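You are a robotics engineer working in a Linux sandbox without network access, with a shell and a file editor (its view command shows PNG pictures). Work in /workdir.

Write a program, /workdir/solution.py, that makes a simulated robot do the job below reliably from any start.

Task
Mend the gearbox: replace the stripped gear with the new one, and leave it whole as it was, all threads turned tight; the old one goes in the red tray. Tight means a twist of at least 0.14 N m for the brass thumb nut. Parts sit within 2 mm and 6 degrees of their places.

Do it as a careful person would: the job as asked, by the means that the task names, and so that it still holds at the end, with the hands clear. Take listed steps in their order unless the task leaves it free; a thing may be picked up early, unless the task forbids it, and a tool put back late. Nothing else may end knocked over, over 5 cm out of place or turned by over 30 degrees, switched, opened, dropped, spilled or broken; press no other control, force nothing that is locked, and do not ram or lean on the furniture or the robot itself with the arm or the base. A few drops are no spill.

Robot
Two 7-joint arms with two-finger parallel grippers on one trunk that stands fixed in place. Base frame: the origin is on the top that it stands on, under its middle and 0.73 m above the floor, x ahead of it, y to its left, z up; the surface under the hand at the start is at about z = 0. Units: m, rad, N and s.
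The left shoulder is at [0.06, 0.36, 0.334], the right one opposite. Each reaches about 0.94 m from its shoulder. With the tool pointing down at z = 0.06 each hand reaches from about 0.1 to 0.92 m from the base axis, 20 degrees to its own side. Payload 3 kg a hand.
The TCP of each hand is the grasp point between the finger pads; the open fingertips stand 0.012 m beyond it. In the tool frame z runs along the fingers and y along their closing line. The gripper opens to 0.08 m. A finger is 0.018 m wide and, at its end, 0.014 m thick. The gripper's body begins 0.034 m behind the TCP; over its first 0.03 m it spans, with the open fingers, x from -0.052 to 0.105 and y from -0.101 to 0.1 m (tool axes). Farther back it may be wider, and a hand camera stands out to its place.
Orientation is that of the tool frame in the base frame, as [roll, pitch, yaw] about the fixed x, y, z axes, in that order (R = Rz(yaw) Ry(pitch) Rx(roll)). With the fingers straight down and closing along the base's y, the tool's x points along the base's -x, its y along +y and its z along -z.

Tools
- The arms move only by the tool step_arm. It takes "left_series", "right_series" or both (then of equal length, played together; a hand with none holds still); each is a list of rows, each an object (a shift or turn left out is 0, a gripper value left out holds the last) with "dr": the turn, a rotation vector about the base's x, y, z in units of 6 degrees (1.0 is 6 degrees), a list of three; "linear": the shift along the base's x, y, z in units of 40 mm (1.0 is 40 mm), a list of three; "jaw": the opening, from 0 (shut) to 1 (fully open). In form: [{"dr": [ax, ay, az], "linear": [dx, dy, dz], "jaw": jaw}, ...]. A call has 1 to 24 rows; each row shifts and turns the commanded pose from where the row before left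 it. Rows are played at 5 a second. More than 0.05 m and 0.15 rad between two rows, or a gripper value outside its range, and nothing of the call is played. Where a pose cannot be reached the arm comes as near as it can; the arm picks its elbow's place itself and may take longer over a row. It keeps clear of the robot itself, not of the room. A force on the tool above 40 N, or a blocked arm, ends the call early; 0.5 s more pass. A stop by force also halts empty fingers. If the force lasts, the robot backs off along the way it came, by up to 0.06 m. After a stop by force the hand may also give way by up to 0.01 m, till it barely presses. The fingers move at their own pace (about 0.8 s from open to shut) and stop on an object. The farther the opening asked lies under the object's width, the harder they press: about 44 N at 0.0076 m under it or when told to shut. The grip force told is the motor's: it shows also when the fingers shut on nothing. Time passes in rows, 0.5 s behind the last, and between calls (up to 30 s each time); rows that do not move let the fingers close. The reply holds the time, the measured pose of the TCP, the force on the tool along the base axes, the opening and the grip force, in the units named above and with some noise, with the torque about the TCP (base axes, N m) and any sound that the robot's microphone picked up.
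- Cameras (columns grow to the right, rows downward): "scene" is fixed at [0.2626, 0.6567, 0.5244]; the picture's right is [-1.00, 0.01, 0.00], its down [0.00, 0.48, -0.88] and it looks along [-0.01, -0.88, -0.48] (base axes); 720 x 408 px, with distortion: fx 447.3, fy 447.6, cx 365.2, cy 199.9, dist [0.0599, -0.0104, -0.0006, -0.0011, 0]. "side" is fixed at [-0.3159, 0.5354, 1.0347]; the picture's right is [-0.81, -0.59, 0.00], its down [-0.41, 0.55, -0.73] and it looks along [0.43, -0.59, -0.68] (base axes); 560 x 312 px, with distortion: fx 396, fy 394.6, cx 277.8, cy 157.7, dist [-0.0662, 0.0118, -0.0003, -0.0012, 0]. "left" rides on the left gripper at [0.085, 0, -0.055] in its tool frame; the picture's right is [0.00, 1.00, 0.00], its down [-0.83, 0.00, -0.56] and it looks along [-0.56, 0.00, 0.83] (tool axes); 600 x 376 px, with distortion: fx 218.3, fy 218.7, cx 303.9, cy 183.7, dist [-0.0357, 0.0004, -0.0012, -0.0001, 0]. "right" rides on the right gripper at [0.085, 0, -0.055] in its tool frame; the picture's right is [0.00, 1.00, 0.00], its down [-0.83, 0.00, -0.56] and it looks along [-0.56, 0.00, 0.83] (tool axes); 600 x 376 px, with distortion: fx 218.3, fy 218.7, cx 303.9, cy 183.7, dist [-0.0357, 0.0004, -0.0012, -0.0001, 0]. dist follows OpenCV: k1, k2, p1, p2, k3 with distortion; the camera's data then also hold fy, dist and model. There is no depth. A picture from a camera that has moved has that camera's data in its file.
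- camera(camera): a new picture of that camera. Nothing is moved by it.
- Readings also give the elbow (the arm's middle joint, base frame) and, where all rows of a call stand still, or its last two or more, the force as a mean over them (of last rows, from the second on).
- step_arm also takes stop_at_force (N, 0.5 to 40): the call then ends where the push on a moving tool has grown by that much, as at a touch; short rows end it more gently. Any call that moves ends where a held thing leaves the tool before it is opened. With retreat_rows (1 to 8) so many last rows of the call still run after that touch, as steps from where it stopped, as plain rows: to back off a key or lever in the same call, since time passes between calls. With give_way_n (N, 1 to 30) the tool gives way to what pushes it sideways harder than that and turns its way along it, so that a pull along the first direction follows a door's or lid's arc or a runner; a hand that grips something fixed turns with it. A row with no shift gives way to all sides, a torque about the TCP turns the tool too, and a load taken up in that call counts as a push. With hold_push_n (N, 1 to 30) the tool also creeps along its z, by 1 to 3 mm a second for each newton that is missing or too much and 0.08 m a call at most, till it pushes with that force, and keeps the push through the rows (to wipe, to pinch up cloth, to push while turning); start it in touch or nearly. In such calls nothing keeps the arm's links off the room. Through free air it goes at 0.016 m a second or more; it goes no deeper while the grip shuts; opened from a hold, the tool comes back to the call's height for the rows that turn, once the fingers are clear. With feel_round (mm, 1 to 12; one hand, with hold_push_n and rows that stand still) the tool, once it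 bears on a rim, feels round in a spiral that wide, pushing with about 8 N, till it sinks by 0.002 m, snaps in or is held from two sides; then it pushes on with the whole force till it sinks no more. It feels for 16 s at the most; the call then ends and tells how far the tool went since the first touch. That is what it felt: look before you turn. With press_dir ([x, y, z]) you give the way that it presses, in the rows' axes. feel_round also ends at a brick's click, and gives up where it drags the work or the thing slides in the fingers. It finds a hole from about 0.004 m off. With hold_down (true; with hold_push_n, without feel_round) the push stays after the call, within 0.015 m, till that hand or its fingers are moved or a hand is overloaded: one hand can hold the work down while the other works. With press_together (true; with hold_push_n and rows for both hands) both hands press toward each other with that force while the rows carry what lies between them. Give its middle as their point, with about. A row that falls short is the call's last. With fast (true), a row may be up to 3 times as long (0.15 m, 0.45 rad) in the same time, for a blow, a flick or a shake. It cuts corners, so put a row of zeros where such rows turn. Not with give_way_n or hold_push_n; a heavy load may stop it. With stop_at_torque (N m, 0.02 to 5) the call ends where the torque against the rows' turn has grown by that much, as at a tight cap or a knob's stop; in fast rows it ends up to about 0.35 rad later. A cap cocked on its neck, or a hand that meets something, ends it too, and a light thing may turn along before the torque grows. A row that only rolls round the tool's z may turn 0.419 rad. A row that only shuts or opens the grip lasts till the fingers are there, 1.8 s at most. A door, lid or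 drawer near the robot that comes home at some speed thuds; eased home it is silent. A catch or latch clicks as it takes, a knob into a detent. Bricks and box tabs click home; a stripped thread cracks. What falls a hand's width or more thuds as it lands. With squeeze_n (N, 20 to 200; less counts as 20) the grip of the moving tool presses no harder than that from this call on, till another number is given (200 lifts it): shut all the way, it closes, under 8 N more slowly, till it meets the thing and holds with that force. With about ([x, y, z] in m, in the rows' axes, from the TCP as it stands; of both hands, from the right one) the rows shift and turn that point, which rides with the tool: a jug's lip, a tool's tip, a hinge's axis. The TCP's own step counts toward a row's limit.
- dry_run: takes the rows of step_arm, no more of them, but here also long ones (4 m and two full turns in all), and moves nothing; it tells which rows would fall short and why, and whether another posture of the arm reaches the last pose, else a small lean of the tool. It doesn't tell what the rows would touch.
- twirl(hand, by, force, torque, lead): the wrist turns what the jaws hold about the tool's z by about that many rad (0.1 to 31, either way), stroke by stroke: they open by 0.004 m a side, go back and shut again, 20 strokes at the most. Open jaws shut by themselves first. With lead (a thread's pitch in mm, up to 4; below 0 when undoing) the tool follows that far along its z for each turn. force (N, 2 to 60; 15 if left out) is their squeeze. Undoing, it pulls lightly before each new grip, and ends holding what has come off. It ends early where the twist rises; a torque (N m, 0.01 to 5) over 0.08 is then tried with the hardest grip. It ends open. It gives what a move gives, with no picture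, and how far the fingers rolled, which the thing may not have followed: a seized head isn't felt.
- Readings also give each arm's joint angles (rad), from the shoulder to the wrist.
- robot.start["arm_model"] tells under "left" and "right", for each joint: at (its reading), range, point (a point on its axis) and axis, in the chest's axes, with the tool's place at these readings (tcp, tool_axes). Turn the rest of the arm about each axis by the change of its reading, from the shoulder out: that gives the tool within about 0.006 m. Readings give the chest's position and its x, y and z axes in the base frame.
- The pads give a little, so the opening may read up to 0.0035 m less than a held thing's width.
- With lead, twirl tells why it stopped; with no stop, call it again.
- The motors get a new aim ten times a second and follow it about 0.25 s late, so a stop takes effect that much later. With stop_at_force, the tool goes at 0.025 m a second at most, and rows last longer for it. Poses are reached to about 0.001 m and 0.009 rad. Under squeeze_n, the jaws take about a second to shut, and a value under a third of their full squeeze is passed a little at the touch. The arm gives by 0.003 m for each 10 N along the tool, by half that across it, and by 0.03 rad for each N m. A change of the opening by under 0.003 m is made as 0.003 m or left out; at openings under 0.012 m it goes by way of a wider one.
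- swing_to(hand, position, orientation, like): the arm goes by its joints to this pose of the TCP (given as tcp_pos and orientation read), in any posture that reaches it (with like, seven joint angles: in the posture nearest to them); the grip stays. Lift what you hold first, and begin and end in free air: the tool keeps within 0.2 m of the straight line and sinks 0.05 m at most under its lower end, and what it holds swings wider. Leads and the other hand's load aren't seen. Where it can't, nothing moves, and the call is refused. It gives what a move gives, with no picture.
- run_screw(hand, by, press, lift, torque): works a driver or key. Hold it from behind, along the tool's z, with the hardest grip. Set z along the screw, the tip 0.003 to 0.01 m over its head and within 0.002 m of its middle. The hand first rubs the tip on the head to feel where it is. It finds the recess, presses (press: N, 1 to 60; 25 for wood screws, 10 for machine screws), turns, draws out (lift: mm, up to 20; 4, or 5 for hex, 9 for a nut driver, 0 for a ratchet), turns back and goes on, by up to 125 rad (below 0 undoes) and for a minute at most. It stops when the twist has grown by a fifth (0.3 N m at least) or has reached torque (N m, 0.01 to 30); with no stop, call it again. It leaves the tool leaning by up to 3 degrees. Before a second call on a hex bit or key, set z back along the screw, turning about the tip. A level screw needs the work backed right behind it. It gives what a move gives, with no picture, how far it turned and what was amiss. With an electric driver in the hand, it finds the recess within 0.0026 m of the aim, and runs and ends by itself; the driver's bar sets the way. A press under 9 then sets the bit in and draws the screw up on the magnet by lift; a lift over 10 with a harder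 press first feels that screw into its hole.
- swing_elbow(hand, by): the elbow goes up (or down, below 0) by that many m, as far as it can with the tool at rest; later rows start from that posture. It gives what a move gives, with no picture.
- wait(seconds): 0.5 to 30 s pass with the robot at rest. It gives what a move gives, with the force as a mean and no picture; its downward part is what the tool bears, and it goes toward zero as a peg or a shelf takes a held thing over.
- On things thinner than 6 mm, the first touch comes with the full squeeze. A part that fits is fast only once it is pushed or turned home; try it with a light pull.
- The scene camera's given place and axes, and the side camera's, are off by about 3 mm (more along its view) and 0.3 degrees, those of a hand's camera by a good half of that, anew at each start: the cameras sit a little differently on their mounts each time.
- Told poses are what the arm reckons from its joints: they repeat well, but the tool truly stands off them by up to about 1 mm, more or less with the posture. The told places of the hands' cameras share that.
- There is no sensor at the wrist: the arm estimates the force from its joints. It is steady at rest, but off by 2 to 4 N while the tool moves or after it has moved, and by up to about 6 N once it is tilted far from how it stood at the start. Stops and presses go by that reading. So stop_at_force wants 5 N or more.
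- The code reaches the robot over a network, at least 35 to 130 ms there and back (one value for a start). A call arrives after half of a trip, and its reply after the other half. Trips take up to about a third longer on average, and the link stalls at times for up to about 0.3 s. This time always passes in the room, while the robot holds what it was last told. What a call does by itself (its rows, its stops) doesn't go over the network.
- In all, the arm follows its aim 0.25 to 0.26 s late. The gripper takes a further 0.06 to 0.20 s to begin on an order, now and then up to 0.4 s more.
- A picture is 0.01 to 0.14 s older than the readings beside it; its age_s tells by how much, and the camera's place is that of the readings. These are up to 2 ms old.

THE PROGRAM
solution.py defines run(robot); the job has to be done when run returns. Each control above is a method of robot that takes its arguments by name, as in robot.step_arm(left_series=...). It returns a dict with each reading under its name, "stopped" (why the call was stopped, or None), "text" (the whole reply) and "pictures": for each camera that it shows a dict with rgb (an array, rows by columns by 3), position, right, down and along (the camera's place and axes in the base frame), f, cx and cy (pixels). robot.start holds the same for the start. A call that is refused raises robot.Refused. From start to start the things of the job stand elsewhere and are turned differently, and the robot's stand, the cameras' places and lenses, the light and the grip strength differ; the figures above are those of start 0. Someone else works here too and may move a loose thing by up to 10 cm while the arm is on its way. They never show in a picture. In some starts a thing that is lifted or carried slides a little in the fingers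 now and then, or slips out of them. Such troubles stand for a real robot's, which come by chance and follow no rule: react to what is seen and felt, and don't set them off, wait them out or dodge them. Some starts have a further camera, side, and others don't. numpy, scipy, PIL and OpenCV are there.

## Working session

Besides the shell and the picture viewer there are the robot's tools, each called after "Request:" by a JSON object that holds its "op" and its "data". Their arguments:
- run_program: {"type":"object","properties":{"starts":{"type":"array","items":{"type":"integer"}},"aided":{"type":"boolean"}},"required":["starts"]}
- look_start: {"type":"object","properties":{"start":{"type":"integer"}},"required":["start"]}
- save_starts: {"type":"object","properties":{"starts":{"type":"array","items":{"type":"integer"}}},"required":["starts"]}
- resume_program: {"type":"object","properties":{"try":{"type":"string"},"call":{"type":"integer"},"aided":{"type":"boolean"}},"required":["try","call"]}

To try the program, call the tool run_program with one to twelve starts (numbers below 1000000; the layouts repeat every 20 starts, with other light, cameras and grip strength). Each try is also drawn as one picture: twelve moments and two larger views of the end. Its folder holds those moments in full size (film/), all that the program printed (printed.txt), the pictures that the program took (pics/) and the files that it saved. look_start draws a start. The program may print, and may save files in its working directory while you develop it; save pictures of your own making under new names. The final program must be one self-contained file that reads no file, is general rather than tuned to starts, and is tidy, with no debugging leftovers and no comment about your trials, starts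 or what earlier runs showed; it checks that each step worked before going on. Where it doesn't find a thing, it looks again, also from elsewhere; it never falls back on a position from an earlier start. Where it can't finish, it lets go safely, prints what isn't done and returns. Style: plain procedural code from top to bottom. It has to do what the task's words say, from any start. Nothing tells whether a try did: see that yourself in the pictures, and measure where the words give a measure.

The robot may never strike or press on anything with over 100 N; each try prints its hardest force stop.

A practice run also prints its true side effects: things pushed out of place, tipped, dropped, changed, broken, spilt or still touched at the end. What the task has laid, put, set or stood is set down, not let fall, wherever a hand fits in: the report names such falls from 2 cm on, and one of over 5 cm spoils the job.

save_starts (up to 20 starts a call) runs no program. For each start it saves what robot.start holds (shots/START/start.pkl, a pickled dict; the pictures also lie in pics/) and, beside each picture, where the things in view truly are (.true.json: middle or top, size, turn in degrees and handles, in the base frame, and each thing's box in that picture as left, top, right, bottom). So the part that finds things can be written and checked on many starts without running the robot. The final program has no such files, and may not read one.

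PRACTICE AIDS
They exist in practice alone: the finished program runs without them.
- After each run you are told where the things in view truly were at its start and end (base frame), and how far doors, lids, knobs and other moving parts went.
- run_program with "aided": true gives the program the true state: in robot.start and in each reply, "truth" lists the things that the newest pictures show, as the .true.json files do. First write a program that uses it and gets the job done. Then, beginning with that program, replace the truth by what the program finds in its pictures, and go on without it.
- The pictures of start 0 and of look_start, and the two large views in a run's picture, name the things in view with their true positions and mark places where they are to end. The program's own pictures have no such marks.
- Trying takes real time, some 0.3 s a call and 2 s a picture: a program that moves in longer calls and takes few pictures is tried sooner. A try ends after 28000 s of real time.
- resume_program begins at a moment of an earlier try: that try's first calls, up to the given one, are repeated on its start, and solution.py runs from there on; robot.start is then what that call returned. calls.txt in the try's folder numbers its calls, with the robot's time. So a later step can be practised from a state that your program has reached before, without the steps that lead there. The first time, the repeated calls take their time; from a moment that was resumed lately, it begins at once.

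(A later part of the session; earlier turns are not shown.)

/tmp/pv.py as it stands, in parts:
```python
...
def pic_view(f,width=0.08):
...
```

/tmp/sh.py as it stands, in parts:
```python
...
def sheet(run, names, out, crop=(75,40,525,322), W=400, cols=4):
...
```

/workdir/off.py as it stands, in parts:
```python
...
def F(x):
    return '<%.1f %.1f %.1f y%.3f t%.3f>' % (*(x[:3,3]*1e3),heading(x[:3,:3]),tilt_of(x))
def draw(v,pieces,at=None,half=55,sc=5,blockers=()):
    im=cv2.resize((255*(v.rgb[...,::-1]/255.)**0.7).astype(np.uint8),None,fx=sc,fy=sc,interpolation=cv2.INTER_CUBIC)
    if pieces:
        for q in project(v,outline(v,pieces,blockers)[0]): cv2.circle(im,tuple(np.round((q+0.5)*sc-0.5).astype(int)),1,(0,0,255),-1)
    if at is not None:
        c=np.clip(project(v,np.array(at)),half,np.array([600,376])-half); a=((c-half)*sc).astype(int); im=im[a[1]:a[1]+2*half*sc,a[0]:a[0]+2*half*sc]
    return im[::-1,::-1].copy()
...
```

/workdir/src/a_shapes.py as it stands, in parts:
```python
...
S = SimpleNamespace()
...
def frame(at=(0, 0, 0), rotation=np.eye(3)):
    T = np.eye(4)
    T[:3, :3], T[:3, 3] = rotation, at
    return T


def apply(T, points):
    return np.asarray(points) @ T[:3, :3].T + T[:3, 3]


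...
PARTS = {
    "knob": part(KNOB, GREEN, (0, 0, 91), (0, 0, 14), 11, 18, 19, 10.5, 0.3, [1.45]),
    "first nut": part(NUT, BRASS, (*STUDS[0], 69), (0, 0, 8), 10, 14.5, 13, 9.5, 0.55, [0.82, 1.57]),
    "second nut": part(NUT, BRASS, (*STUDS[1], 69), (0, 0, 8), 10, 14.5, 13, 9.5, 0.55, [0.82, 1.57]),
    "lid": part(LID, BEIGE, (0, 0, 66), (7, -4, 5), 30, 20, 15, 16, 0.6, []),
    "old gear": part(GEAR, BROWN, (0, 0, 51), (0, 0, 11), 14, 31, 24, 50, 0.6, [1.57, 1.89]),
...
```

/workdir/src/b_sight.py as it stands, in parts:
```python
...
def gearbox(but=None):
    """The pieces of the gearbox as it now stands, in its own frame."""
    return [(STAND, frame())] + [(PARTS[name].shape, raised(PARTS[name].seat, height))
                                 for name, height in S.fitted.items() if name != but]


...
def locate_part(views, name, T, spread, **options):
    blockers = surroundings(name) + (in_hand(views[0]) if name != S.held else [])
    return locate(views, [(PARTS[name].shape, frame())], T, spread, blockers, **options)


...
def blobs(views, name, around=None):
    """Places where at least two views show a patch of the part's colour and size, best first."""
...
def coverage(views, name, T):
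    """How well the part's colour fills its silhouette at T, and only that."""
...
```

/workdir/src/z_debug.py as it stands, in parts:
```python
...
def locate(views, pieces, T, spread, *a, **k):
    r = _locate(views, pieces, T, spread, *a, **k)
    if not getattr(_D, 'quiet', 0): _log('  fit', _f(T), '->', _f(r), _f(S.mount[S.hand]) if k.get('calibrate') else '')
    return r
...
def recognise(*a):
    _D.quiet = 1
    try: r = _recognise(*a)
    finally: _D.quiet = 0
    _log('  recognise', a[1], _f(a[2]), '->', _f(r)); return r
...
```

```bash
cd /workdir; sed -n 430,830p src/d_job.py; cat src/v_resume.py src/y_toss.py; cat off.py; cat /tmp/t600.py /tmp/pv.py /tmp/sh.py
```

```text
def choose_spot():
    """The tool pose at which the held part would stand free on the board, leaving room for the lid."""
    reserved = []
    if "lid" in S.fitted and "new gear" not in S.fitted:
        grip = np.linalg.inv(tool_at(PARTS["lid"].grip * UP, WORK_YAW))
        options, costs = spot_options("lid", grip, standing_poses("lid", grip)[0][0], [])
        reserved = [(LID, options[costs.argmin()] @ grip)]
    for pose, _ in standing_poses(S.held, S.grip)[::3]:
        options, costs = spot_options(S.held, S.grip, pose, reserved)
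        k = first_in_reach(options, costs)
        if k is not None:
            return options[k]
    raise Setback(f"there is no way to set the {S.held} down")


def lower(goal):
    """Lowers the held part until it bears on something. Returns whether that is about at the goal."""
    travel(raised(goal, 0.036))
    glide(raised(goal, -0.014), 0.003, stop_at_force=6)
    return measured()[2, 3] < goal[2, 3] + 0.006


def stand(goal):
    """Stands the held part at the goal and lets it go, unless another part has been moved there.

    A part that was held at a slant may come to rest in any way, so it is looked at afresh.
    """
    name = S.held
    if not lower(goal):
        glide(raised(S.aim[S.hand], 0.04), 0.01)
        if recount(goal):
            raise Setback(f"another part stands where the {name} was to go")
        lower(goal)
    T = frame(measured()[:3, 3], goal[:3, :3]) @ S.grip
    S.loose[name] = settled(name, raised(T, goal[2, 3] - measured()[2, 3]), PARTS[name].steady + 0.05)
    let_go()
    if S.grip[2, 2] > -0.99:
        S.spots[name].append(goal[:2, 3])
        lose(name)
    else:
        still_there(name, look())
    search(name)


def set_down():
    """Stands the held part on a free spot of the board."""
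    for _ in range(4):
        goal, grip = choose_spot(), S.grip
        travel(raised(goal, 0.07))
        view = look()
        held_squarely(view)
        gone = [other for other in parts_near(goal) if shows(view, other) and not still_there(other, view)]
        for other in gone:
            search(other)
        if not gone and grip[:3, 2] @ S.grip[:3, 2] > 0.99:
            return stand(raised(goal, underside(S.held, goal @ grip) - underside(S.held, goal @ S.grip)))
    raise Setback(f"no spot for the {S.held} stayed free")


# ---------------------------------------------------------------- the gearbox's parts

STROKE = np.radians(270)    # a whole number of the nut's eight sides, so that each grip is like the last
THREAD = 0.006              # how far a nut runs down its stud
FEED = 0.001 * STROKE / (2 * np.pi)
TIGHT = 0.14                # N m


def work_pose(name, height=0.0, turned=0.0):
    """The tool pose that grips a part on its pin; for a nut, at the start of a stroke that tightens."""
    at = apply(seat_of(name), max(PARTS[name].grip + height, 0.0165) * UP)
    if "nut" in name:
        return tool_at(at, middle_yaw(at) + STROKE / 2 - turned)
    return tool_at(at, heading(S.box[:3, :3]) + WORK_YAW + np.pi * (S.hand == "right"))


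def roll_rows(angle, step=0.415):
    """Rows that turn a nut and follow its thread."""
    count = int(abs(angle) / step) + 1
    return [row(FEED * angle / STROKE / count * UP, angle / count * UP)] * count


def swing_jaws(goal):
    """Opens the jaws round a nut and brings them to the start of a stroke."""
    play([jaw_row(0.031)] + rows_between(S.aim[S.hand], frame(S.aim[S.hand][:3, 3], goal[:3, :3])))
    settle(goal)


def unscrew(name):
    """Turns a nut until it can be lifted, and ends holding it."""
    for _ in range(15):
        close_on(name, raised(seat_of(name), S.fitted[name]))
        play(roll_rows(STROKE))
        S.fitted[name] = min(THREAD, S.fitted[name] + FEED)
        if S.fitted[name] > 0.9 * THREAD:
            before = measured()[2, 3]
            shift(0.003 * UP)
            if measured()[2, 3] > before + 0.0018:
                return
            shift(-0.003 * UP)
        swing_jaws(work_pose(name, S.fitted[name], STROKE))
    glide(raised(S.aim[S.hand], 0.04), 0.01)
    raise Setback(f"the {name} does not come off")


def take_off(name, hand):
    """Takes a part off the gearbox, and ends holding it."""
    work_with(hand)
    travel(work_pose(name, 0.05, STROKE))
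    check_gearbox()
    come_down(work_pose(name, S.fitted[name], STROKE), name)
    if "nut" in name:
        unscrew(name)
    else:
        close_on(name, raised(seat_of(name), S.fitted[name]))
    now_holding(name)
    for _ in range(9 if name == "knob" else 0):
        before = measured()[2, 3]
        shift(0.0015 * UP)
        if measured()[2, 3] > before + 0.0012:
            break
    clear = work_pose(name, PARTS[name].entry + 0.008)[2, 3]
    if glide(raised(S.aim[S.hand], clear - S.aim[S.hand][2, 3]), 0.004):
        let_go()
        lose(name)
        raise Setback(f"the {name} is stuck")


def take(name, hand):
    """Takes a part from wherever it is."""
    search(name)
    (take_off if name in S.fitted else pick)(name, hand)


def hold(name, hand, squarely=True):
    """Gets a part into a hand, setting it down and taking it anew as often as needed."""
    for _ in range(5):
        if S.held == name and S.hand == hand and (held_squarely(look()) or not squarely):
            return
        if S.held:
            set_down()
        take(name, hand)
    raise Setback(f"the {name} could not be taken squarely")


def line_up(goal):
    """Comes down the last millimetres to a pose, working off what is left of a miss to the side."""
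    glide(raised(goal, 0.005), 0.01)
    trust_reading()
    for _ in range(5):
        miss = goal[:2, 3] - measured()[:2, 3]
        shift([*(0.6 * miss * (np.abs(miss) > 0.00025)), -0.001])


def sink(goal, entry, lead):
    """Lowers the held part until the hand lags its aim by the lead. Returns its height over the goal."""
    while True:
        height = measured()[2, 3] - goal[2, 3]
        lag = measured()[2, 3] - S.aim[S.hand][2, 3]
        if lag > lead or height < -0.005:
            return height
        if shift((-0.004 if 0.007 < height < entry - 0.005 and lag < 0.001 else -0.0012) * UP):
            return height


def feel_for_pin():
    play([row()] * 3, hold_push_n=8, feel_round=5)
    S.aim[S.hand] = measured()


def work_in(name, goal, entry):
    """Lowers the held part over its pin. Returns whether it got to the goal.

    If it bears on the pin's tip, the hand feels round. If it catches farther down, as a lid does on a
    stud or a gear on the worm, the hand turns it to and fro, a little wider each time.
    """
    line_up(raised(goal, entry + 0.0025))
    feels, turns = 2, [0, 1, -1, 2, -2, 3, -3]
    for attempt in range(12):
        height = sink(goal, entry, 0.0018 + 0.00015 * attempt)
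        on_tip = height > entry - 0.003
        if height < (0.0025 if name == "knob" else 0.0008 if name == "lid" else 0.0012):
            return True
        if on_tip and feels:
            feels -= 1
            feel_for_pin()
        elif not on_tip and len(turns) > 1:
            angle = (turns[1] - turns.pop(0)) * (0.012 if name == "lid" else 0.08)
            play([row(rotation=angle / 6 * UP)] * 6)
        else:
            break
    return height < 0.0025 and not on_tip


def seated_pose(name):
    """The tool pose that puts the held part in its seat."""
    goal = seat_of(name) @ np.linalg.inv(S.grip)
    if name == "lid" or name == "knob" and abs(yaw_of(goal) - middle_yaw(goal[:3, 3])) < WRIST_RANGE:
        return goal
    rotation = work_pose(name)[:3, :3]
    return frame(seat_of(name)[:3, 3] - rotation @ S.grip[:3, 3], rotation)


def thread_on(name):
    """Brings the held part down its pin: to its seat, or a nut to the start of its thread."""
    stop = THREAD if "nut" in name else 0
    entry = PARTS[name].entry - stop
    travel(raised(seated_pose(name), stop + entry + 0.012))
    if not held_squarely(check_gearbox(), 0.009):
        set_down()
        raise Setback(f"the {name} slid in the fingers")
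    goal = raised(seated_pose(name), stop)
    if not work_in(name, goal, entry):
        glide(raised(S.aim[S.hand], goal[2, 3] + entry + 0.012 - S.aim[S.hand][2, 3]), 0.005)
        set_down()
        raise Setback(f"the {name} does not go on its pin")
    S.held, S.fitted[name] = None, stop


def press_knob():
    """Pushes the knob home in small steps, until it snaps."""
    for _ in range(12):
        if S.snapped or S.reading[S.hand + "_contact_force"][2] > 35 or shift(-0.0012 * UP):
            break
    if not S.snapped:
        let_go()
        raise Setback("the knob does not snap on")


def tighten():
    """Turns the gripped nut through a stroke, in small steps. Returns whether it went tight.

    A tight nut stays behind: the jaws ride up from its flats, and the wrist feels the twist.
    """
    narrowest, twists = opening(), []
    for each in roll_rows(-STROKE, 0.15):
        play([each])
        narrowest = min(narrowest, opening())
        twists.append(twist())
        if opening() > narrowest + 0.00055:
            set_jaws(0.031)
            return max(twists[-4:]) - twist() > TIGHT
    return False


def screw_down(name):
    """Takes a nut that rests on the start of its thread, and turns it down until it is tight."""
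    let_go()
    check_seated(name, check_gearbox(), THREAD)
    come_down(work_pose(name, THREAD), name)
    for stroke in range(15):
        run_down = S.fitted[name] < FEED / 2
        close_on(name, raised(seat_of(name), S.fitted[name]), 34 if run_down else 20)
        if not run_down:
            play([row(-0.0012 * UP)] * (stroke < 2) + roll_rows(-STROKE))
        elif tighten():
            return
        S.fitted[name] = max(0, S.fitted[name] - FEED)
        swing_jaws(work_pose(name, S.fitted[name]))
    let_go()
    lose(name)
    raise Setback(f"the {name} does not get tight")


# ---------------------------------------------------------------- the job

def get_bearings(name):
    """Finds the gearbox, the tray and the new gear."""
    views = find_gearbox()
    calibrate(views)
    S.board, S.back = S.box, S.box[0, 3] + 0.118
    see_tray(views)
    search(name, views)


def lay_aside(name):
    """Takes a part off the gearbox and stands it on the board."""
    for _ in range(4):
        if S.held:
            set_down()
        if name in S.loose and tilt_of(S.loose[name]) < 0.12 and S.loose[name][2, 3] < BOARD + 0.003:
            return
        take(name, "left")
    raise Setback(f"the {name} does not stay standing")


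def in_tray(name):
    if name not in S.loose or S.tray is None:
        return False
    return within(apply(np.linalg.inv(S.tray) @ S.loose[name], PARTS[name].middle)[:2], -50, 50, -42, 42)


def discard(name):
    """Stands a part in the red tray, which only the right hand can reach.

    If the part has fallen in, it is taken up and set down properly, provided the hand can get at it.
    """
    if S.tray is None:
        find_tray()
    search(name)
    fell_in = in_tray(name)
    try:
        hold(name, "right", squarely=False)
    except Setback:
        if fell_in and not S.held:
            return
        raise
    ways = np.array([(x, y, offset) for x in (-0.02, 0, 0.02) for y in (-0.018, -0.009, 0, 0.009, 0.018)
                     for offset in np.linspace(-2.4, 2.4, 25)])
    poses = [pose for pose, _ in standing_poses(name, S.grip)]
    if not poses:
        raise Setback(f"the {name} sits too deep in the fingers to be set down")
    tray, pose, middle = S.tray, min(poses, key=lambda T: T[2, 2]), middle_yaw(S.tray[:3, 3])
    options = np.array([frame(apply(tray, [x, y, 0.013]), turn((middle + offset) * UP)) @ pose
                        for x, y, offset in ways])
    room = roominess(height_map(), options)
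    k = first_in_reach(options, np.where(room > 0, abs(ways) @ (30, 30, 0.5) - room, np.inf))
    if k is None:
        set_down()
        raise Setback(f"the hand cannot get into the tray with the {name}")
    goal = options[k]
    travel(raised(goal, 0.12))
    if not see_tray([look()]) or np.linalg.norm((S.tray - tray)[:2, 3]) > 0.012:
        raise Setback("the red tray is not where it was seen")
    stand(goal)
    if not in_tray(name):
        raise Setback(f"the {name} is not in the tray")


def put_on(name):
    """Puts a part in its place on the gearbox."""
    hold(name, "left")
    S.snapped = False
    thread_on(name)
    if name == "knob":
        press_knob()
    if "nut" in name:
        screw_down(name)
    let_go()
    check_seated(name, look())


STEPS = (
    (get_bearings, "new gear", "find the gearbox and the new gear"),
    (lay_aside, "knob", "pull the knob off"),
    (lay_aside, "first nut", "undo the first nut"),
    (lay_aside, "second nut", "undo the second nut"),
    (lay_aside, "lid", "lift the lid off"),
    (discard, "old gear", "put the old gear in the red tray"),
    (put_on, "new gear", "put the new gear in"),
    (put_on, "lid", "put the lid on"),
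    (put_on, "first nut", "tighten the first nut"),
    (put_on, "second nut", "tighten the second nut"),
    (put_on, "knob", "press the knob on"),
)


def empty_hand():
    if S.held:
        set_down()
    set_jaws(GAPE)


def persist(step, *arguments):
    """Tries a step until it works out. Returns whether it did."""
    for _ in range(12):
        try:
            step(*arguments)
            return True
        except (Setback, S.robot.Refused) as reason:
            print(f"Setback: {reason}.")
    return False


def run(robot):
    S.robot, S.reading = robot, robot.start
    S.aim, S.mount, S.whites, S.calibrated = {}, {}, {}, set()
    S.box = S.tray = S.held = S.grip = None
    S.fitted = dict.fromkeys(["old gear", "lid", "first nut", "second nut", "knob"], 0)
    S.loose, S.headings = {}, dict.fromkeys(PARTS, 0.0)
    S.hints, S.spots = {name: [] for name in PARTS}, {name: [] for name in PARTS}
    S.snapped = S.cramped = False
    for S.hand in SIDE:
        S.aim[S.hand], S.mount[S.hand], S.whites[S.hand] = measured(), np.zeros(6), []
    persist(rest)
    S.hand = "left"
    for number, (step, name, _) in enumerate(STEPS):
        if not persist(step, name):
            print("Not done: " + "; ".join(words for _, _, words in STEPS[number:]) + ".")
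            break
    else:
        print("The gearbox is mended, and the old gear is in the red tray.")
    persist(empty_hand)
    persist(rest)

# practice only: go on from an opened gearbox
_run = run
def run(robot):
    global STEPS
    def bearings(name):
        S.fitted = {}
        views = find_gearbox()
        calibrate(views)
        S.board, S.back = S.box, S.box[0, 3] + 0.118
        see_tray(views)
        for n in ("lid", "knob", "first nut", "second nut", "new gear"):
            search(n, views)
    STEPS = ((bearings, "new gear", "bearings"),) + STEPS[6:]
    _stand = stand
    def logged(goal):
        print("set down", S.held, np.round(goal[:3, 3], 3), "slant %.2f" % np.arccos(np.clip(-S.grip[2, 2], -1, 1)))
        return _stand(goal)
    globals()["stand"] = logged
    _run(robot)

# ================================================================ practice-only: drop parts, then recover them
_rng = np.random.default_rng()
_tossed = set()
def toss(key):
    name, n = key.rsplit('#', 1)
    if key not in _tossed:
        hold(name, "left")
        _tossed.add(key)
        at = apply(S.board, [_rng.uniform(-0.04, 0.06), _rng.uniform(-0.26, -0.16), _rng.uniform(0.10, 0.14)])
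        lean = _rng.choice([0.0, 0.5, 0.75, 0.75])
        yaw = _rng.uniform(-0.4, 0.4) if lean else middle_yaw(at)
        travel(tool_at(at, yaw, lean))
        S.held = None
        v = _rng.uniform(-1, 1, 2) * (0.012, 0.02)
        play([row([*v, 0]), {**row([*v, 0]), "jaw": 0.6}, row([*v, 0]), row([*v, 0])])
        S.reading = S.robot.wait(seconds=2)
        S.hints[name] = [np.r_[measured()[:2, 3], 0.02]]
        print('%6.1f' % S.reading['time_s'], 'TOSSED', name, 'lean', lean, np.round(S.hints[name][0], 3))
    hold(name, "left")
    print('%6.1f' % S.reading['time_s'], 'RECOVERED', name)
    set_down()
STEPS = STEPS[:3] + tuple((toss, f'{name}#{n}', f'toss {name}') for n in range(2) for name in ('first nut', 'knob', 'new gear'))
_persist0 = persist
def persist(step, *a):
    if step is not toss: return _persist0(step, *a)
    for _ in range(4):
        try:
            step(*a); return True
        except (Setback, S.robot.Refused) as reason:
            print(f"Setback: {reason}.")
    print('GAVE UP', a)
    return not S.held
"""offline helpers: exec the clean sources, load saved views"""
import pickle,glob,sys,time
exec(''.join(open(f'/workdir/src/{f}.py').read() for f in ('a_shapes','b_sight','c_motion','d_job')))
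np.set_printoptions(suppress=True,precision=2,linewidth=160)
S.mount={'left':np.zeros(6),'right':np.zeros(6)}; S.box=S.tray=S.held=S.grip=None; S.loose={}; S.fitted=dict.fromkeys(["old gear","lid","first nut","second nut","knob"],0); S.whites={'left':[],'right':[]}; S.hints={n:[] for n in PARTS}; S.hand='left'; S.back=0.371; S.calibrated=set()
def load(f,state=False):
    D=pickle.load(open(f,'rb')); h=D.get('hand') or D.get('state',{}).get('hand','left')
    if state:
        for k,x in D['state'].items(): setattr(S,k,x)
        if isinstance(S.fitted,list): S.fitted=dict.fromkeys(S.fitted,0); S.board=S.box
    S.hand=h; S.reading=D['r']; S.robot=SimpleNamespace(camera=lambda camera:{'pictures':{h:D['pic']}})
    v=look(); v.rgb=D['pic']['rgb']; v.truth=D.get('truth') or []; return v
def F(x):
    return '<%.1f %.1f %.1f y%.3f t%.3f>' % (*(x[:3,3]*1e3),heading(x[:3,:3]),tilt_of(x))
def draw(v,pieces,at=None,half=55,sc=5,blockers=()):
    im=cv2.resize((255*(v.rgb[...,::-1]/255.)**0.7).astype(np.uint8),None,fx=sc,fy=sc,interpolation=cv2.INTER_CUBIC)
    if pieces:
        for q in project(v,outline(v,pieces,blockers)[0]): cv2.circle(im,tuple(np.round((q+0.5)*sc-0.5).astype(int)),1,(0,0,255),-1)
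    if at is not None:
        c=np.clip(project(v,np.array(at)),half,np.array([600,376])-half); a=((c-half)*sc).astype(int); im=im[a[1]:a[1]+2*half*sc,a[0]:a[0]+2*half*sc]
    return im[::-1,::-1].copy()
def sheet(ims,cols,f='/tmp/a.png'):
    ims=list(ims)+[0*ims[0]]*(-len(ims)%cols); cv2.imwrite(f,np.vstack([np.hstack(ims[i:i+cols]) for i in range(0,len(ims),cols)]))
TN={'lid':'gearbox lid','knob':'swing knob','new gear':'gear','old gear':'stripped gear','first nut':'brass thumb nut','second nut':'brass thumb nut'}
def true_poses(v,name):
    out=[]
    for t in v.truth:
        if t['name']==TN[name] and 'centre' in t:
            c=np.array(t['centre']); R=turn(np.radians((t.get('yaw') or 0)+90)*UP)
            off={'lid':[0.010,-0.011,0.0105],'knob':[0,0,0.0128],'new gear':[0,0,0.016],'old gear':[0,0,0.016]}.get(name,[0,0,0.007])
            out.append((frame(c-R@off,R),t.get('tilt') or 0))
    return out
def sil(v,name,T):
    mask=np.zeros(v.tint.shape[:2],np.uint8)
    for body in PARTS[name].shape: cv2.fillConvexPoly(mask, cv2.convexHull(np.clip(project(v, apply(T, body.corners)),-1000,2000).astype(np.int32)), 1)
    return mask
exec(open('/workdir/off.py').read())
S.spots={n:[] for n in PARTS}; S.headings=dict.fromkeys(PARTS,0.)
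S.box=S.board=frame([0.253,-0.103,0]); S.back=0.371; S.tray=frame([0.263,0.152,0]); S.fitted={}
R=turn(np.radians(-56)*UP)
S.loose={'lid':frame(np.array([0.275,-0.297,0.009])-R@[0.010,-0.011,0],R),'first nut':frame([0.293,-0.374,0.009]),'second nut':frame([0.262,-0.209,0.009]),'knob':frame([0.338,-0.223,0.009])}
S.hand='left'; S.held='new gear'
for lean in (-0.3,-0.45,0.3):
    S.grip=np.linalg.inv(tool_at([0,0,0.031],0,lean)); S.spots['new gear']=[]
    for rep in range(4):
        pose=standing_poses(S.held,S.grip)[0][0]
        o,c=spot_options(S.held,S.grip,pose,[]); c=c+strain(o); k=c.argmin()
        P=o[k]@S.grip
        S.held=None
        ways=list(grasps('new gear',P)); op,co=map(np.array,zip(*ways)); room=roominess(height_map(),op); co=np.where(room>0,co-0.6*room,np.inf)+strain(op)
        S.held='new gear'
        print(lean,F(P),'cost %.1f'%c[k],'n',np.isfinite(c).sum(),'regrasp cost %.1f tilt %.2f'%(co.min(),np.arccos(-op[co.argmin()][2,2])))
        S.spots['new gear'].append(o[k][:2,3])
exec(open('/workdir/off.py').read())
import json
def pic_view(f,width=0.08):
    J=json.load(open(f[:-4]+'.json')); hand=f.split('_')[-1][:-4]
    P=dict(J); P['rgb']=cv2.imread(f)[...,::-1].copy(); P.setdefault('f',J.get('fx'))
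    A=np.column_stack([J['right'],J['down'],J['along']]); M=np.column_stack([[0,1,0],unit(np.array([-0.83,0,-0.56])),unit(np.array([-0.56,0,0.83]))])
    R=Rotation.from_matrix(A@M.T).as_matrix(); p=np.array(J['position'])-R@[0.085,0,-0.055]
    S.hand=hand; S.reading={hand+'_tcp_pos':p,hand+'_orientation':Rotation.from_matrix(R).as_euler('xyz'),hand+'_gripper_width':width}
    S.robot=SimpleNamespace(camera=lambda camera:{'pictures':{hand:P}})
    v=look(); v.rgb=P['rgb']; return v
from PIL import Image, ImageDraw
import json,glob,numpy as np
from scipy.spatial.transform import Rotation as R
def tcp(p):
    J=json.load(open(p[:-4]+'.json'))
    u=lambda v:np.array(v)/np.linalg.norm(v)
    A=np.column_stack([J['right'],J['down'],J['along']]); M=np.column_stack([[0,1,0],u([-0.83,0,-0.56]),u([-0.56,0,0.83])])
    Rm=R.from_matrix(A@M.T).as_matrix(); return np.array(J['position'])-Rm@[0.085,0,-0.055], Rm
def sheet(run, names, out, crop=(75,40,525,322), W=400, cols=4):
    H=round(W*(crop[3]-crop[1])/(crop[2]-crop[0]))
    im=Image.new('RGB',(W*cols,H*((len(names)+cols-1)//cols)))
    for i,n in enumerate(names):
        p=glob.glob(f'runs/{run}/pics/{int(n):03d}_*.png')[0]
        a=Image.open(p).convert('RGB').crop(crop).rotate(180).resize((W,H),Image.LANCZOS)
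        t,Rm=tcp(p)
        ImageDraw.Draw(a).text((3,3),'%s%s %s yaw %.2f lean %.2f'%(n,p.split('_')[-1][0],np.round(t*1e3).astype(int),np.arctan2(-Rm[0,1],Rm[1,1]),np.arcsin(Rm[2,0])),fill=(255,255,0))
        im.paste(a,((i%cols)*W,(i//cols)*H))
    im.save(out)
```

```bash
cd /workdir; cat src/z_debug.py | head -90; ls runs | tail -15; cat runs/066_start720/printed.txt | tail -30; tail -5 runs/066_start720/calls.txt; grep -n camera runs/066_start720/calls.txt | tail -70 | head -30 | cut -c1-150; ls runs/066_start720/pics | grep png | tr '\n' ' '
```

```text
# ================================================================ practice-only logging
import pickle as _pk, time as _tm, traceback as _tb
_D = SimpleNamespace(depth=0, n=0, truth=[])
def _f(x):
    if isinstance(x, np.ndarray) and x.shape == (4, 4):
        R = x[:3, :3] if x[2, 2] > -0.3 else x[:3, :3] @ DOWN
        return '<%.1f %.1f %.1f y%.3f t%.3f%s>' % (*(x[:3, 3] * 1e3), heading(R), np.arccos(np.clip(R[2, 2], -1, 1)), '' if x[2, 2] > -0.3 else 'v')
    if isinstance(x, (float, np.floating)): return '%.4g' % x
    if isinstance(x, (tuple, list)): return '(' + ' '.join(_f(a) for a in x[:6]) + ')'
    if isinstance(x, np.ndarray): return str(np.round(x * 1e3, 1).tolist()) if x.size < 8 else '[]'
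    if isinstance(x, SimpleNamespace): return '#%s' % getattr(x, 'n', '')
    return str(x)[:40]
def _log(*a): print('%6.1f' % S.reading['time_s'], '.' * _D.depth, *a, flush=True)
def _wrap(name, enter=True, nargs=3):
    g = globals()
    if name not in g: return
    f = g[name]
    def w(*a, **k):
        if enter: _log(name, *[_f(x) for x in a[:nargs]])
        _D.depth += 1; t = _tm.process_time()
        try: r = f(*a, **k)
        finally: _D.depth -= 1
        t = _tm.process_time() - t
        if r is not None or not enter: _log(name, *([] if enter else [_f(x) for x in a[:nargs]]), '->', _f(r), 'cpu %.1f' % t if t > 1 else '')
        return r
    g[name] = w
_look = look
def look():
    real = S.robot.camera; got = {}
    class R:
        def camera(self, **k): got['r'] = real(**k); return got['r']
    robot, S.robot = S.robot, R()
    try: v = _look()
    finally: S.robot = robot
    _D.n += 1; v.n = _D.n; T = got['r'].get('truth') or []; _D.truth = T
    st = {k: getattr(S, k, None) for k in ('hand', 'box', 'tray', 'held', 'grip', 'fitted', 'loose', 'mount', 'back', 'board', 'whites', 'hints')}
    _pk.dump(dict(pic=got['r']['pictures'][S.hand], r={k: x for k, x in S.reading.items() if k not in ('pictures', 'truth')}, truth=T, state=st), open('v%03d.pkl' % _D.n, 'wb'))
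    short = lambda t: '%s%s y%s t%s' % (t['name'].split()[-1] if 'strip' not in t['name'] else 'old', [round(c * 1e3) for c in t['centre']], t.get('yaw'), t.get('tilt'))
    near = [short(t) for t in T if 'centre' in t and any(k in t['name'] for k in ('gear', 'nut', 'knob')) and 'leaf' not in t['name'] and np.linalg.norm(np.array(t['centre']) - v.tool[:3, 3]) < 0.075]
    _log('look', v.n, _f(v.tool), 'w %.1f' % (opening() * 1e3), 'held %s %s' % (S.held, _f(v.tool @ S.grip)) if S.held else '', *near)
    return v
_locate = locate
def locate(views, pieces, T, spread, *a, **k):
    r = _locate(views, pieces, T, spread, *a, **k)
    if not getattr(_D, 'quiet', 0): _log('  fit', _f(T), '->', _f(r), _f(S.mount[S.hand]) if k.get('calibrate') else '')
    return r
_recognise = recognise
def recognise(*a):
    _D.quiet = 1
    try: r = _recognise(*a)
    finally: _D.quiet = 0
    _log('  recognise', a[1], _f(a[2]), '->', _f(r)); return r
_play = play
def play(rows, **k):
    try: return _play(rows, **k)
    finally:
        r = S.reading; x = [l[:130] for l in r['text'].split('\n') if not l.startswith(('left_', 'right_', 'left joints', 'right joints', 'chest', 'time_s', 'stops so far', 'hardest press', 'head pan'))]
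        if x or _D.verbose: _log('    play', len(rows), _f(measured()), 'lag %.1f' % (1e3 * (measured()[2, 3] - S.aim[S.hand][2, 3])), 'F', r[S.hand + '_contact_force'], 'M', twist(), 'w %.1f' % (opening() * 1e3), r[S.hand + '_finger_force'], *x)
_D.verbose = 0
def _loud(name):
    g = globals()
    if name not in g: return
    f = g[name]
    def w(*a, **k):
        _D.verbose += 1
        try: return f(*a, **k)
        finally: _D.verbose -= 1
    g[name] = w
for _n in 'work_in press_knob tighten screw_down take_off stand'.split(): _loud(_n)
for _n in 'find_gearbox calibrate find_tray turns_up recount lower inspect take_off pick set_down unscrew thread_on work_in sink feel_for_pin press_knob screw_down tighten stand rest check_seated'.split(): _wrap(_n)
for _n in 'choose_grasp choose_spot blobs held_squarely still_there in_reach see_tray'.split(): _wrap(_n, False)
_persist = persist
def persist(step, *name):
    _log('=====', step.__name__, *name); return _persist(step, *name)
_straighten = swing
def swing(g):
    a = S.reading[S.hand + '_joint angles']; r = _straighten(g); b = S.reading[S.hand + '_joint angles']
    _log('swing', r, a, '->', b, *[l[:90] for l in S.reading['text'].split('\n') if 'leant' in l or 'stopped' in l]); return r
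_run = run
def run(robot):
    try: _run(robot)
    except Exception:
        _tb.print_exc(); raise
    finally: print('\n'.join([' ' * 150] * 12))
063_start709
064_start600
065_start600
066_start710
066_start711
066_start712
066_start713
066_start714
066_start715
066_start716
066_start717
066_start718
066_start719
066_start720
066_start722
Setback: the second nut slipped out of the fingers.
Setback: the second nut was not found.
Setback: the second nut was not found.
Setback: the second nut was not found.
Setback: the second nut was not found.
Setback: the second nut was not found.
Setback: the second nut was not found.
Setback: the second nut was not found.
Setback: the second nut was not found.
Setback: the second nut was not found.
Setback: the second nut was not found.
Setback: the second nut was not found.
Not done: undo the second nut; lift the lid off; put the old gear in the red tray; put the new gear in; put the lid on; tighten the first nut; tighten the second nut; press the knob on.
1438 3541.7 s step_arm
1439 3542.7 s step_arm
1440 3543.6 s step_arm
1441 3547.4 s swing_to
1442 3549.7 s swing_to
1145:1145 2807.7 s camera
1147:1147 2809.1 s camera
1151:1151 2832.5 s camera
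1155:1155 2838.3 s camera
1159:1159 2851.3 s camera
1166:1166 2860.3 s camera
1170:1170 2871.6 s camera
1174:1174 2877.0 s camera
1178:1178 2884.7 s camera
1186:1186 2899.4 s camera
1195:1195 2920.8 s camera
1199:1199 2924.7 s camera
1207:1207 2939.2 s camera
1214:1214 2948.8 s camera
1216:1216 2956.8 s camera
1218:1218 2959.1 s camera
1222:1222 2984.3 s camera
1226:1226 2989.8 s camera
1228:1228 3000.0 s camera
1230:1230 3001.4 s camera
1234:1234 3020.5 s camera
1238:1238 3026.0 s camera
1240:1240 3043.3 s camera
1242:1242 3044.9 s camera
1246:1246 3069.4 s camera
1250:1250 3074.9 s camera
1254:1254 3088.7 s camera
1258:1258 3094.2 s camera
1262:1262 3107.4 s camera
1266:1266 3112.9 s camera
000_left.png 000_right.png 000_scene.png 000_side.png 007_left.png 009_left.png 013_left.png 015_left.png 017_left.png 023_left.png 029_left.png 041_left.png 045_left.png 068_left.png 076_left.png 083_left.png 1003_left.png 1006_left.png 1008_left.png 1012_left.png 1016_left.png 1020_left.png 1027_left.png 1031_left.png 1035_left.png 1039_left.png 1048_left.png 1057_right.png 1061_right.png 1070_left.png 1077_left.png 1079_left.png 1081_left.png 1085_left.png 1089_left.png 1091_left.png 1093_left.png 1097_left.png 1101_left.png 1103_left.png 1105_left.png 1110_left.png 1114_left.png 1118_left.png 1122_left.png 1124_left.png 1126_left.png 1130_left.png 1134_left.png 1138_left.png 1145_left.png 1149_left.png 1153_left.png 1157_left.png 1166_left.png 1176_right.png 1180_right.png 1188_left.png 1195_left.png 1197_left.png 1199_left.png 1200_left.png 1202_left.png 1204_left.png 1206_left.png 1210_left.png 1214_left.png 1218_left.png 1222_left.png 1225_left.png 1227_left.png 1231_left.png 1235_left.png 1239_left.png 1246_left.png 1250_left.png 1254_left.png 1258_left.png 1267_left.png 1276_right.png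 1280_right.png 1288_left.png 1295_left.png 1298_left.png 1300_left.png 1304_left.png 1308_left.png 1310_left.png 1312_left.png 1316_left.png 131_left.png 1320_left.png 1322_left.png 1324_left.png 1328_left.png 1332_left.png 1336_left.png 1340_left.png 1344_left.png 1349_left.png 1351_left.png 1353_left.png 1357_left.png 1361_left.png 1365_left.png 1372_left.png 1376_left.png 1380_left.png 1384_left.png 138_left.png 1393_left.png 1402_right.png 1406_right.png 1414_left.png 141_left.png 1421_left.png 1424_left.png 1426_left.png 1430_left.png 1434_left.png 1436_left.png 1438_left.png 1442_left.png 1446_left.png 1448_left.png 1450_left.png 1454_left.png 1458_left.png 1462_left.png 1466_left.png 1468_left.png 1470_left.png 1474_left.png 1479_left.png 1483_left.png 1490_left.png 1494_left.png 1498_left.png 1502_left.png 1511_left.png 1520_right.png 1524_right.png 197_left.png 201_left.png 203_left.png 205_left.png 210_left.png 214_left.png 217_left.png 219_left.png 224_left.png 228_left.png 230_left.png 233_left.png 238_left.png 242_left.png 247_left.png 251_left.png 256_left.png 260_left.png 262_left.png 264_left.png 269_left.png 273_left.png 277_left.png 285_left.png 289_left.png 293_left.png 298_left.png 307_left.png 315_right.png 317_right.png 319_right.png 321_right.png 329_right.png 333_right.png 342_left.png 349_left.png 351_left.png 353_left.png 358_left.png 362_left.png 366_left.png 371_left.png 373_left.png 375_left.png 379_left.png 383_left.png 386_left.png 388_left.png 392_left.png 396_left.png 398_left.png 401_left.png 405_left.png 409_left.png 413_left.png 421_left.png 425_left.png 429_left.png 433_left.png 442_left.png 452_right.png 456_right.png 464_left.png 471_left.png 474_left.png 476_left.png 480_left.png 484_left.png 486_left.png 488_left.png 493_left.png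 497_left.png 499_left.png 501_left.png 505_left.png 509_left.png 514_left.png 518_left.png 520_left.png 522_left.png 526_left.png 530_left.png 535_left.png 542_left.png 546_left.png 550_left.png 554_left.png 563_left.png 573_right.png 577_right.png 585_left.png 592_left.png 594_left.png 596_left.png 601_left.png 605_left.png 607_left.png 609_left.png 613_left.png 617_left.png 619_left.png 621_left.png 626_left.png 630_left.png 634_left.png 638_left.png 642_left.png 646_left.png 648_left.png 650_left.png 655_left.png 659_left.png 663_left.png 670_left.png 674_left.png 678_left.png 682_left.png 691_left.png 701_right.png 705_right.png 713_left.png 720_left.png 722_left.png 724_left.png 729_left.png 733_left.png 735_left.png 737_left.png 741_left.png 745_left.png 747_left.png 749_left.png 754_left.png 758_left.png 762_left.png 766_left.png 768_left.png 770_left.png 774_left.png 778_left.png 782_left.png 790_left.png 794_left.png 798_left.png 802_left.png 811_left.png 820_right.png 824_right.png 832_left.png 839_left.png 842_left.png 844_left.png 848_left.png 852_left.png 854_left.png 856_left.png 860_left.png 864_left.png 866_left.png 868_left.png 873_left.png 877_left.png 881_left.png 885_left.png 887_left.png 889_left.png 893_left.png 897_left.png 901_left.png 908_left.png 913_left.png 917_left.png 921_left.png 930_left.png 939_right.png 943_right.png 951_left.png 958_left.png 960_left.png 962_left.png 967_left.png 971_left.png 973_left.png 975_left.png 979_left.png 983_left.png 985_left.png 987_left.png 991_left.png 995_left.png 999_left.png 
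```

```bash
cd /workdir; cat > /tmp/t720.py <<'E'
exec(open('/tmp/pv.py').read())
S.spots={n:[] for n in PARTS}; S.headings=dict.fromkeys(PARTS,0.)
run='runs/066_start720/pics/'
V=lambda n:pic_view(glob.glob(run+'%03d_*.png'%n)[0])
S.box=frame([0.253,-0.103,0]); S.back=0.371
views=[V(n) for n in (7,9,13,15,17,23)]
T,q=locate(views,gearbox(),S.box,[0.005,0.005,0.0005,0,0,0.1],reaches=(8,6,4,3,2,2,2),calibrate=True); print(F(T),q,S.mount['left']*1e3)
S.box=S.board=T
S.fitted={'old gear':0,'lid':0}
nut=np.array([0.228,-0.105,0.027])
for pair in ((197,201),(203,205),(210,214),(217,219),(277,285),(285,289),(201,285)):
    vs=[V(n) for n in pair]
    print(pair,[F(v.tool) for v in vs])
    print('  blobs',[np.round(b*1e3) for b in blobs(vs,'second nut',None)])
    r=recognise(vs,'second nut',nut); print('  rec',F(r[0]),'%.2f'%r[1], 'cov %.2f'%coverage(vs,'second nut',r[0]), 'q %.2f'%locate_part(vs,'second nut',r[0],[0.001]*3+[0.02]*3)[1])
E
python3 /tmp/t720.py; grep -i -A12 "true\|truth" runs/066_start720/*.txt | head -40 | cut -c1-200; ls runs/066_start720
```

```text
<252.9 -102.1 0.2 y0.001 t0.000> 0.7893654 [ 0.31 -0.38  0.06 -2.62  2.87  3.09]
(197, 201) ['<218.1 -141.7 125.0 y1.730 t3.138>', '<217.8 -141.5 123.9 y0.185 t3.139>']
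  blobs [array([ 224., -104.,   32.]), array([ 292., -392.,   16.]), array([ 288., -372.,   24.]), array([ 304., -408.,    8.]), array([ 280., -352.,   32.])]
  rec <229.2 -110.6 27.0 y1.756 t1.549> 1.12 cov 0.63 q 0.73
(203, 205) ['<360.3 -39.2 299.5 y-0.004 t2.696>', '<361.1 -138.6 300.3 y0.003 t2.695>']
  blobs [array([ 296., -372.,   32.]), array([ 292., -392.,   16.]), array([ 292., -348.,   64.])]
  rec <234.2 -107.2 30.0 y2.313 t1.570> 0.49 cov 0.07 q 0.73
(210, 214) ['<294.3 -367.4 84.7 y-1.966 t3.139>', '<294.0 -366.0 85.0 y-0.159 t3.139>']
  blobs [array([ 292., -388.,   24.]), array([ 388., -444.,    8.]), array([ 432., -400.,   16.])]
  rec <212.0 -121.0 15.9 y0.000 t0.000> 0.10 cov 0.00 q 0.00
(217, 219) ['<359.6 -139.0 299.4 y0.013 t2.698>', '<359.6 -239.2 299.2 y-0.004 t2.697>']
  blobs [array([ 292., -388.,   16.]), array([ 296., -368.,   48.])]
  rec <225.5 -100.0 9.8 y0.000 t0.016> 0.68 cov 0.06 q 0.77
(277, 285) ['<218.3 -141.9 124.8 y-2.509 t3.135>', '<217.9 -141.1 124.3 y0.077 t3.137>']
  blobs [array([ 224., -104.,   32.]), array([ 292., -392.,   16.]), array([ 288., -372.,   24.]), array([ 304., -412.,    8.]), array([ 280., -352.,   32.])]
  rec <229.4 -110.8 27.3 y1.764 t1.549> 1.19 cov 0.64 q 0.78
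(285, 289) ['<217.9 -141.1 124.3 y0.077 t3.137>', '<253.8 -231.6 84.9 y2.134 t3.139>']
  blobs [array([ 280., -364.,   32.]), array([ 292., -392.,   16.]), array([ 304., -408.,    8.]), array([ 272., -344.,   40.]), array([ 260., -324.,   56.])]
  rec <236.4 -106.7 14.2 y1.814 t1.415> 1.00 cov 0.39 q 0.80
(201, 285) ['<217.8 -141.5 123.9 y0.185 t3.139>', '<217.9 -141.1 124.3 y0.077 t3.137>']
  blobs [array([ 236., -100.,   16.]), array([ 280., -368.,   32.]), array([ 216., -108.,   48.]), array([ 292., -392.,   16.]), array([ 248., -316.,   64.])]
  rec <235.6 -106.9 14.7 y1.785 t1.424> 1.38 cov 0.77 q 0.84
calls.txt
film
film.png
pics
printed.txt
solution.py
```

```bash
cd /workdir; cat > /tmp/g1.py <<'E'
exec(open('/tmp/t720.py').read().split("nut=np")[0])
ims=[]
for n in (7,13,15,17,23,197,201,289,293,298,260,269):
    v=V(n)
    ims.append(draw(v,None,at=apply(S.box,[0.016,0.05,0.05]),half=100,sc=2))
sheet(ims,4)
E
python3 /tmp/g1.py; python3 - <<'E'
from PIL import Image
a=Image.open('/workdir/runs/066_start720/pics/000_scene.png'); print(a.size)
a.crop((260,100,500,330)).resize((1200,1150),Image.LANCZOS).save('/tmp/b.png')
E
```

```text
<252.9 -102.1 0.2 y0.001 t0.000> 0.7893654 [ 0.31 -0.38  0.06 -2.62  2.87  3.09]
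(720, 408)
```

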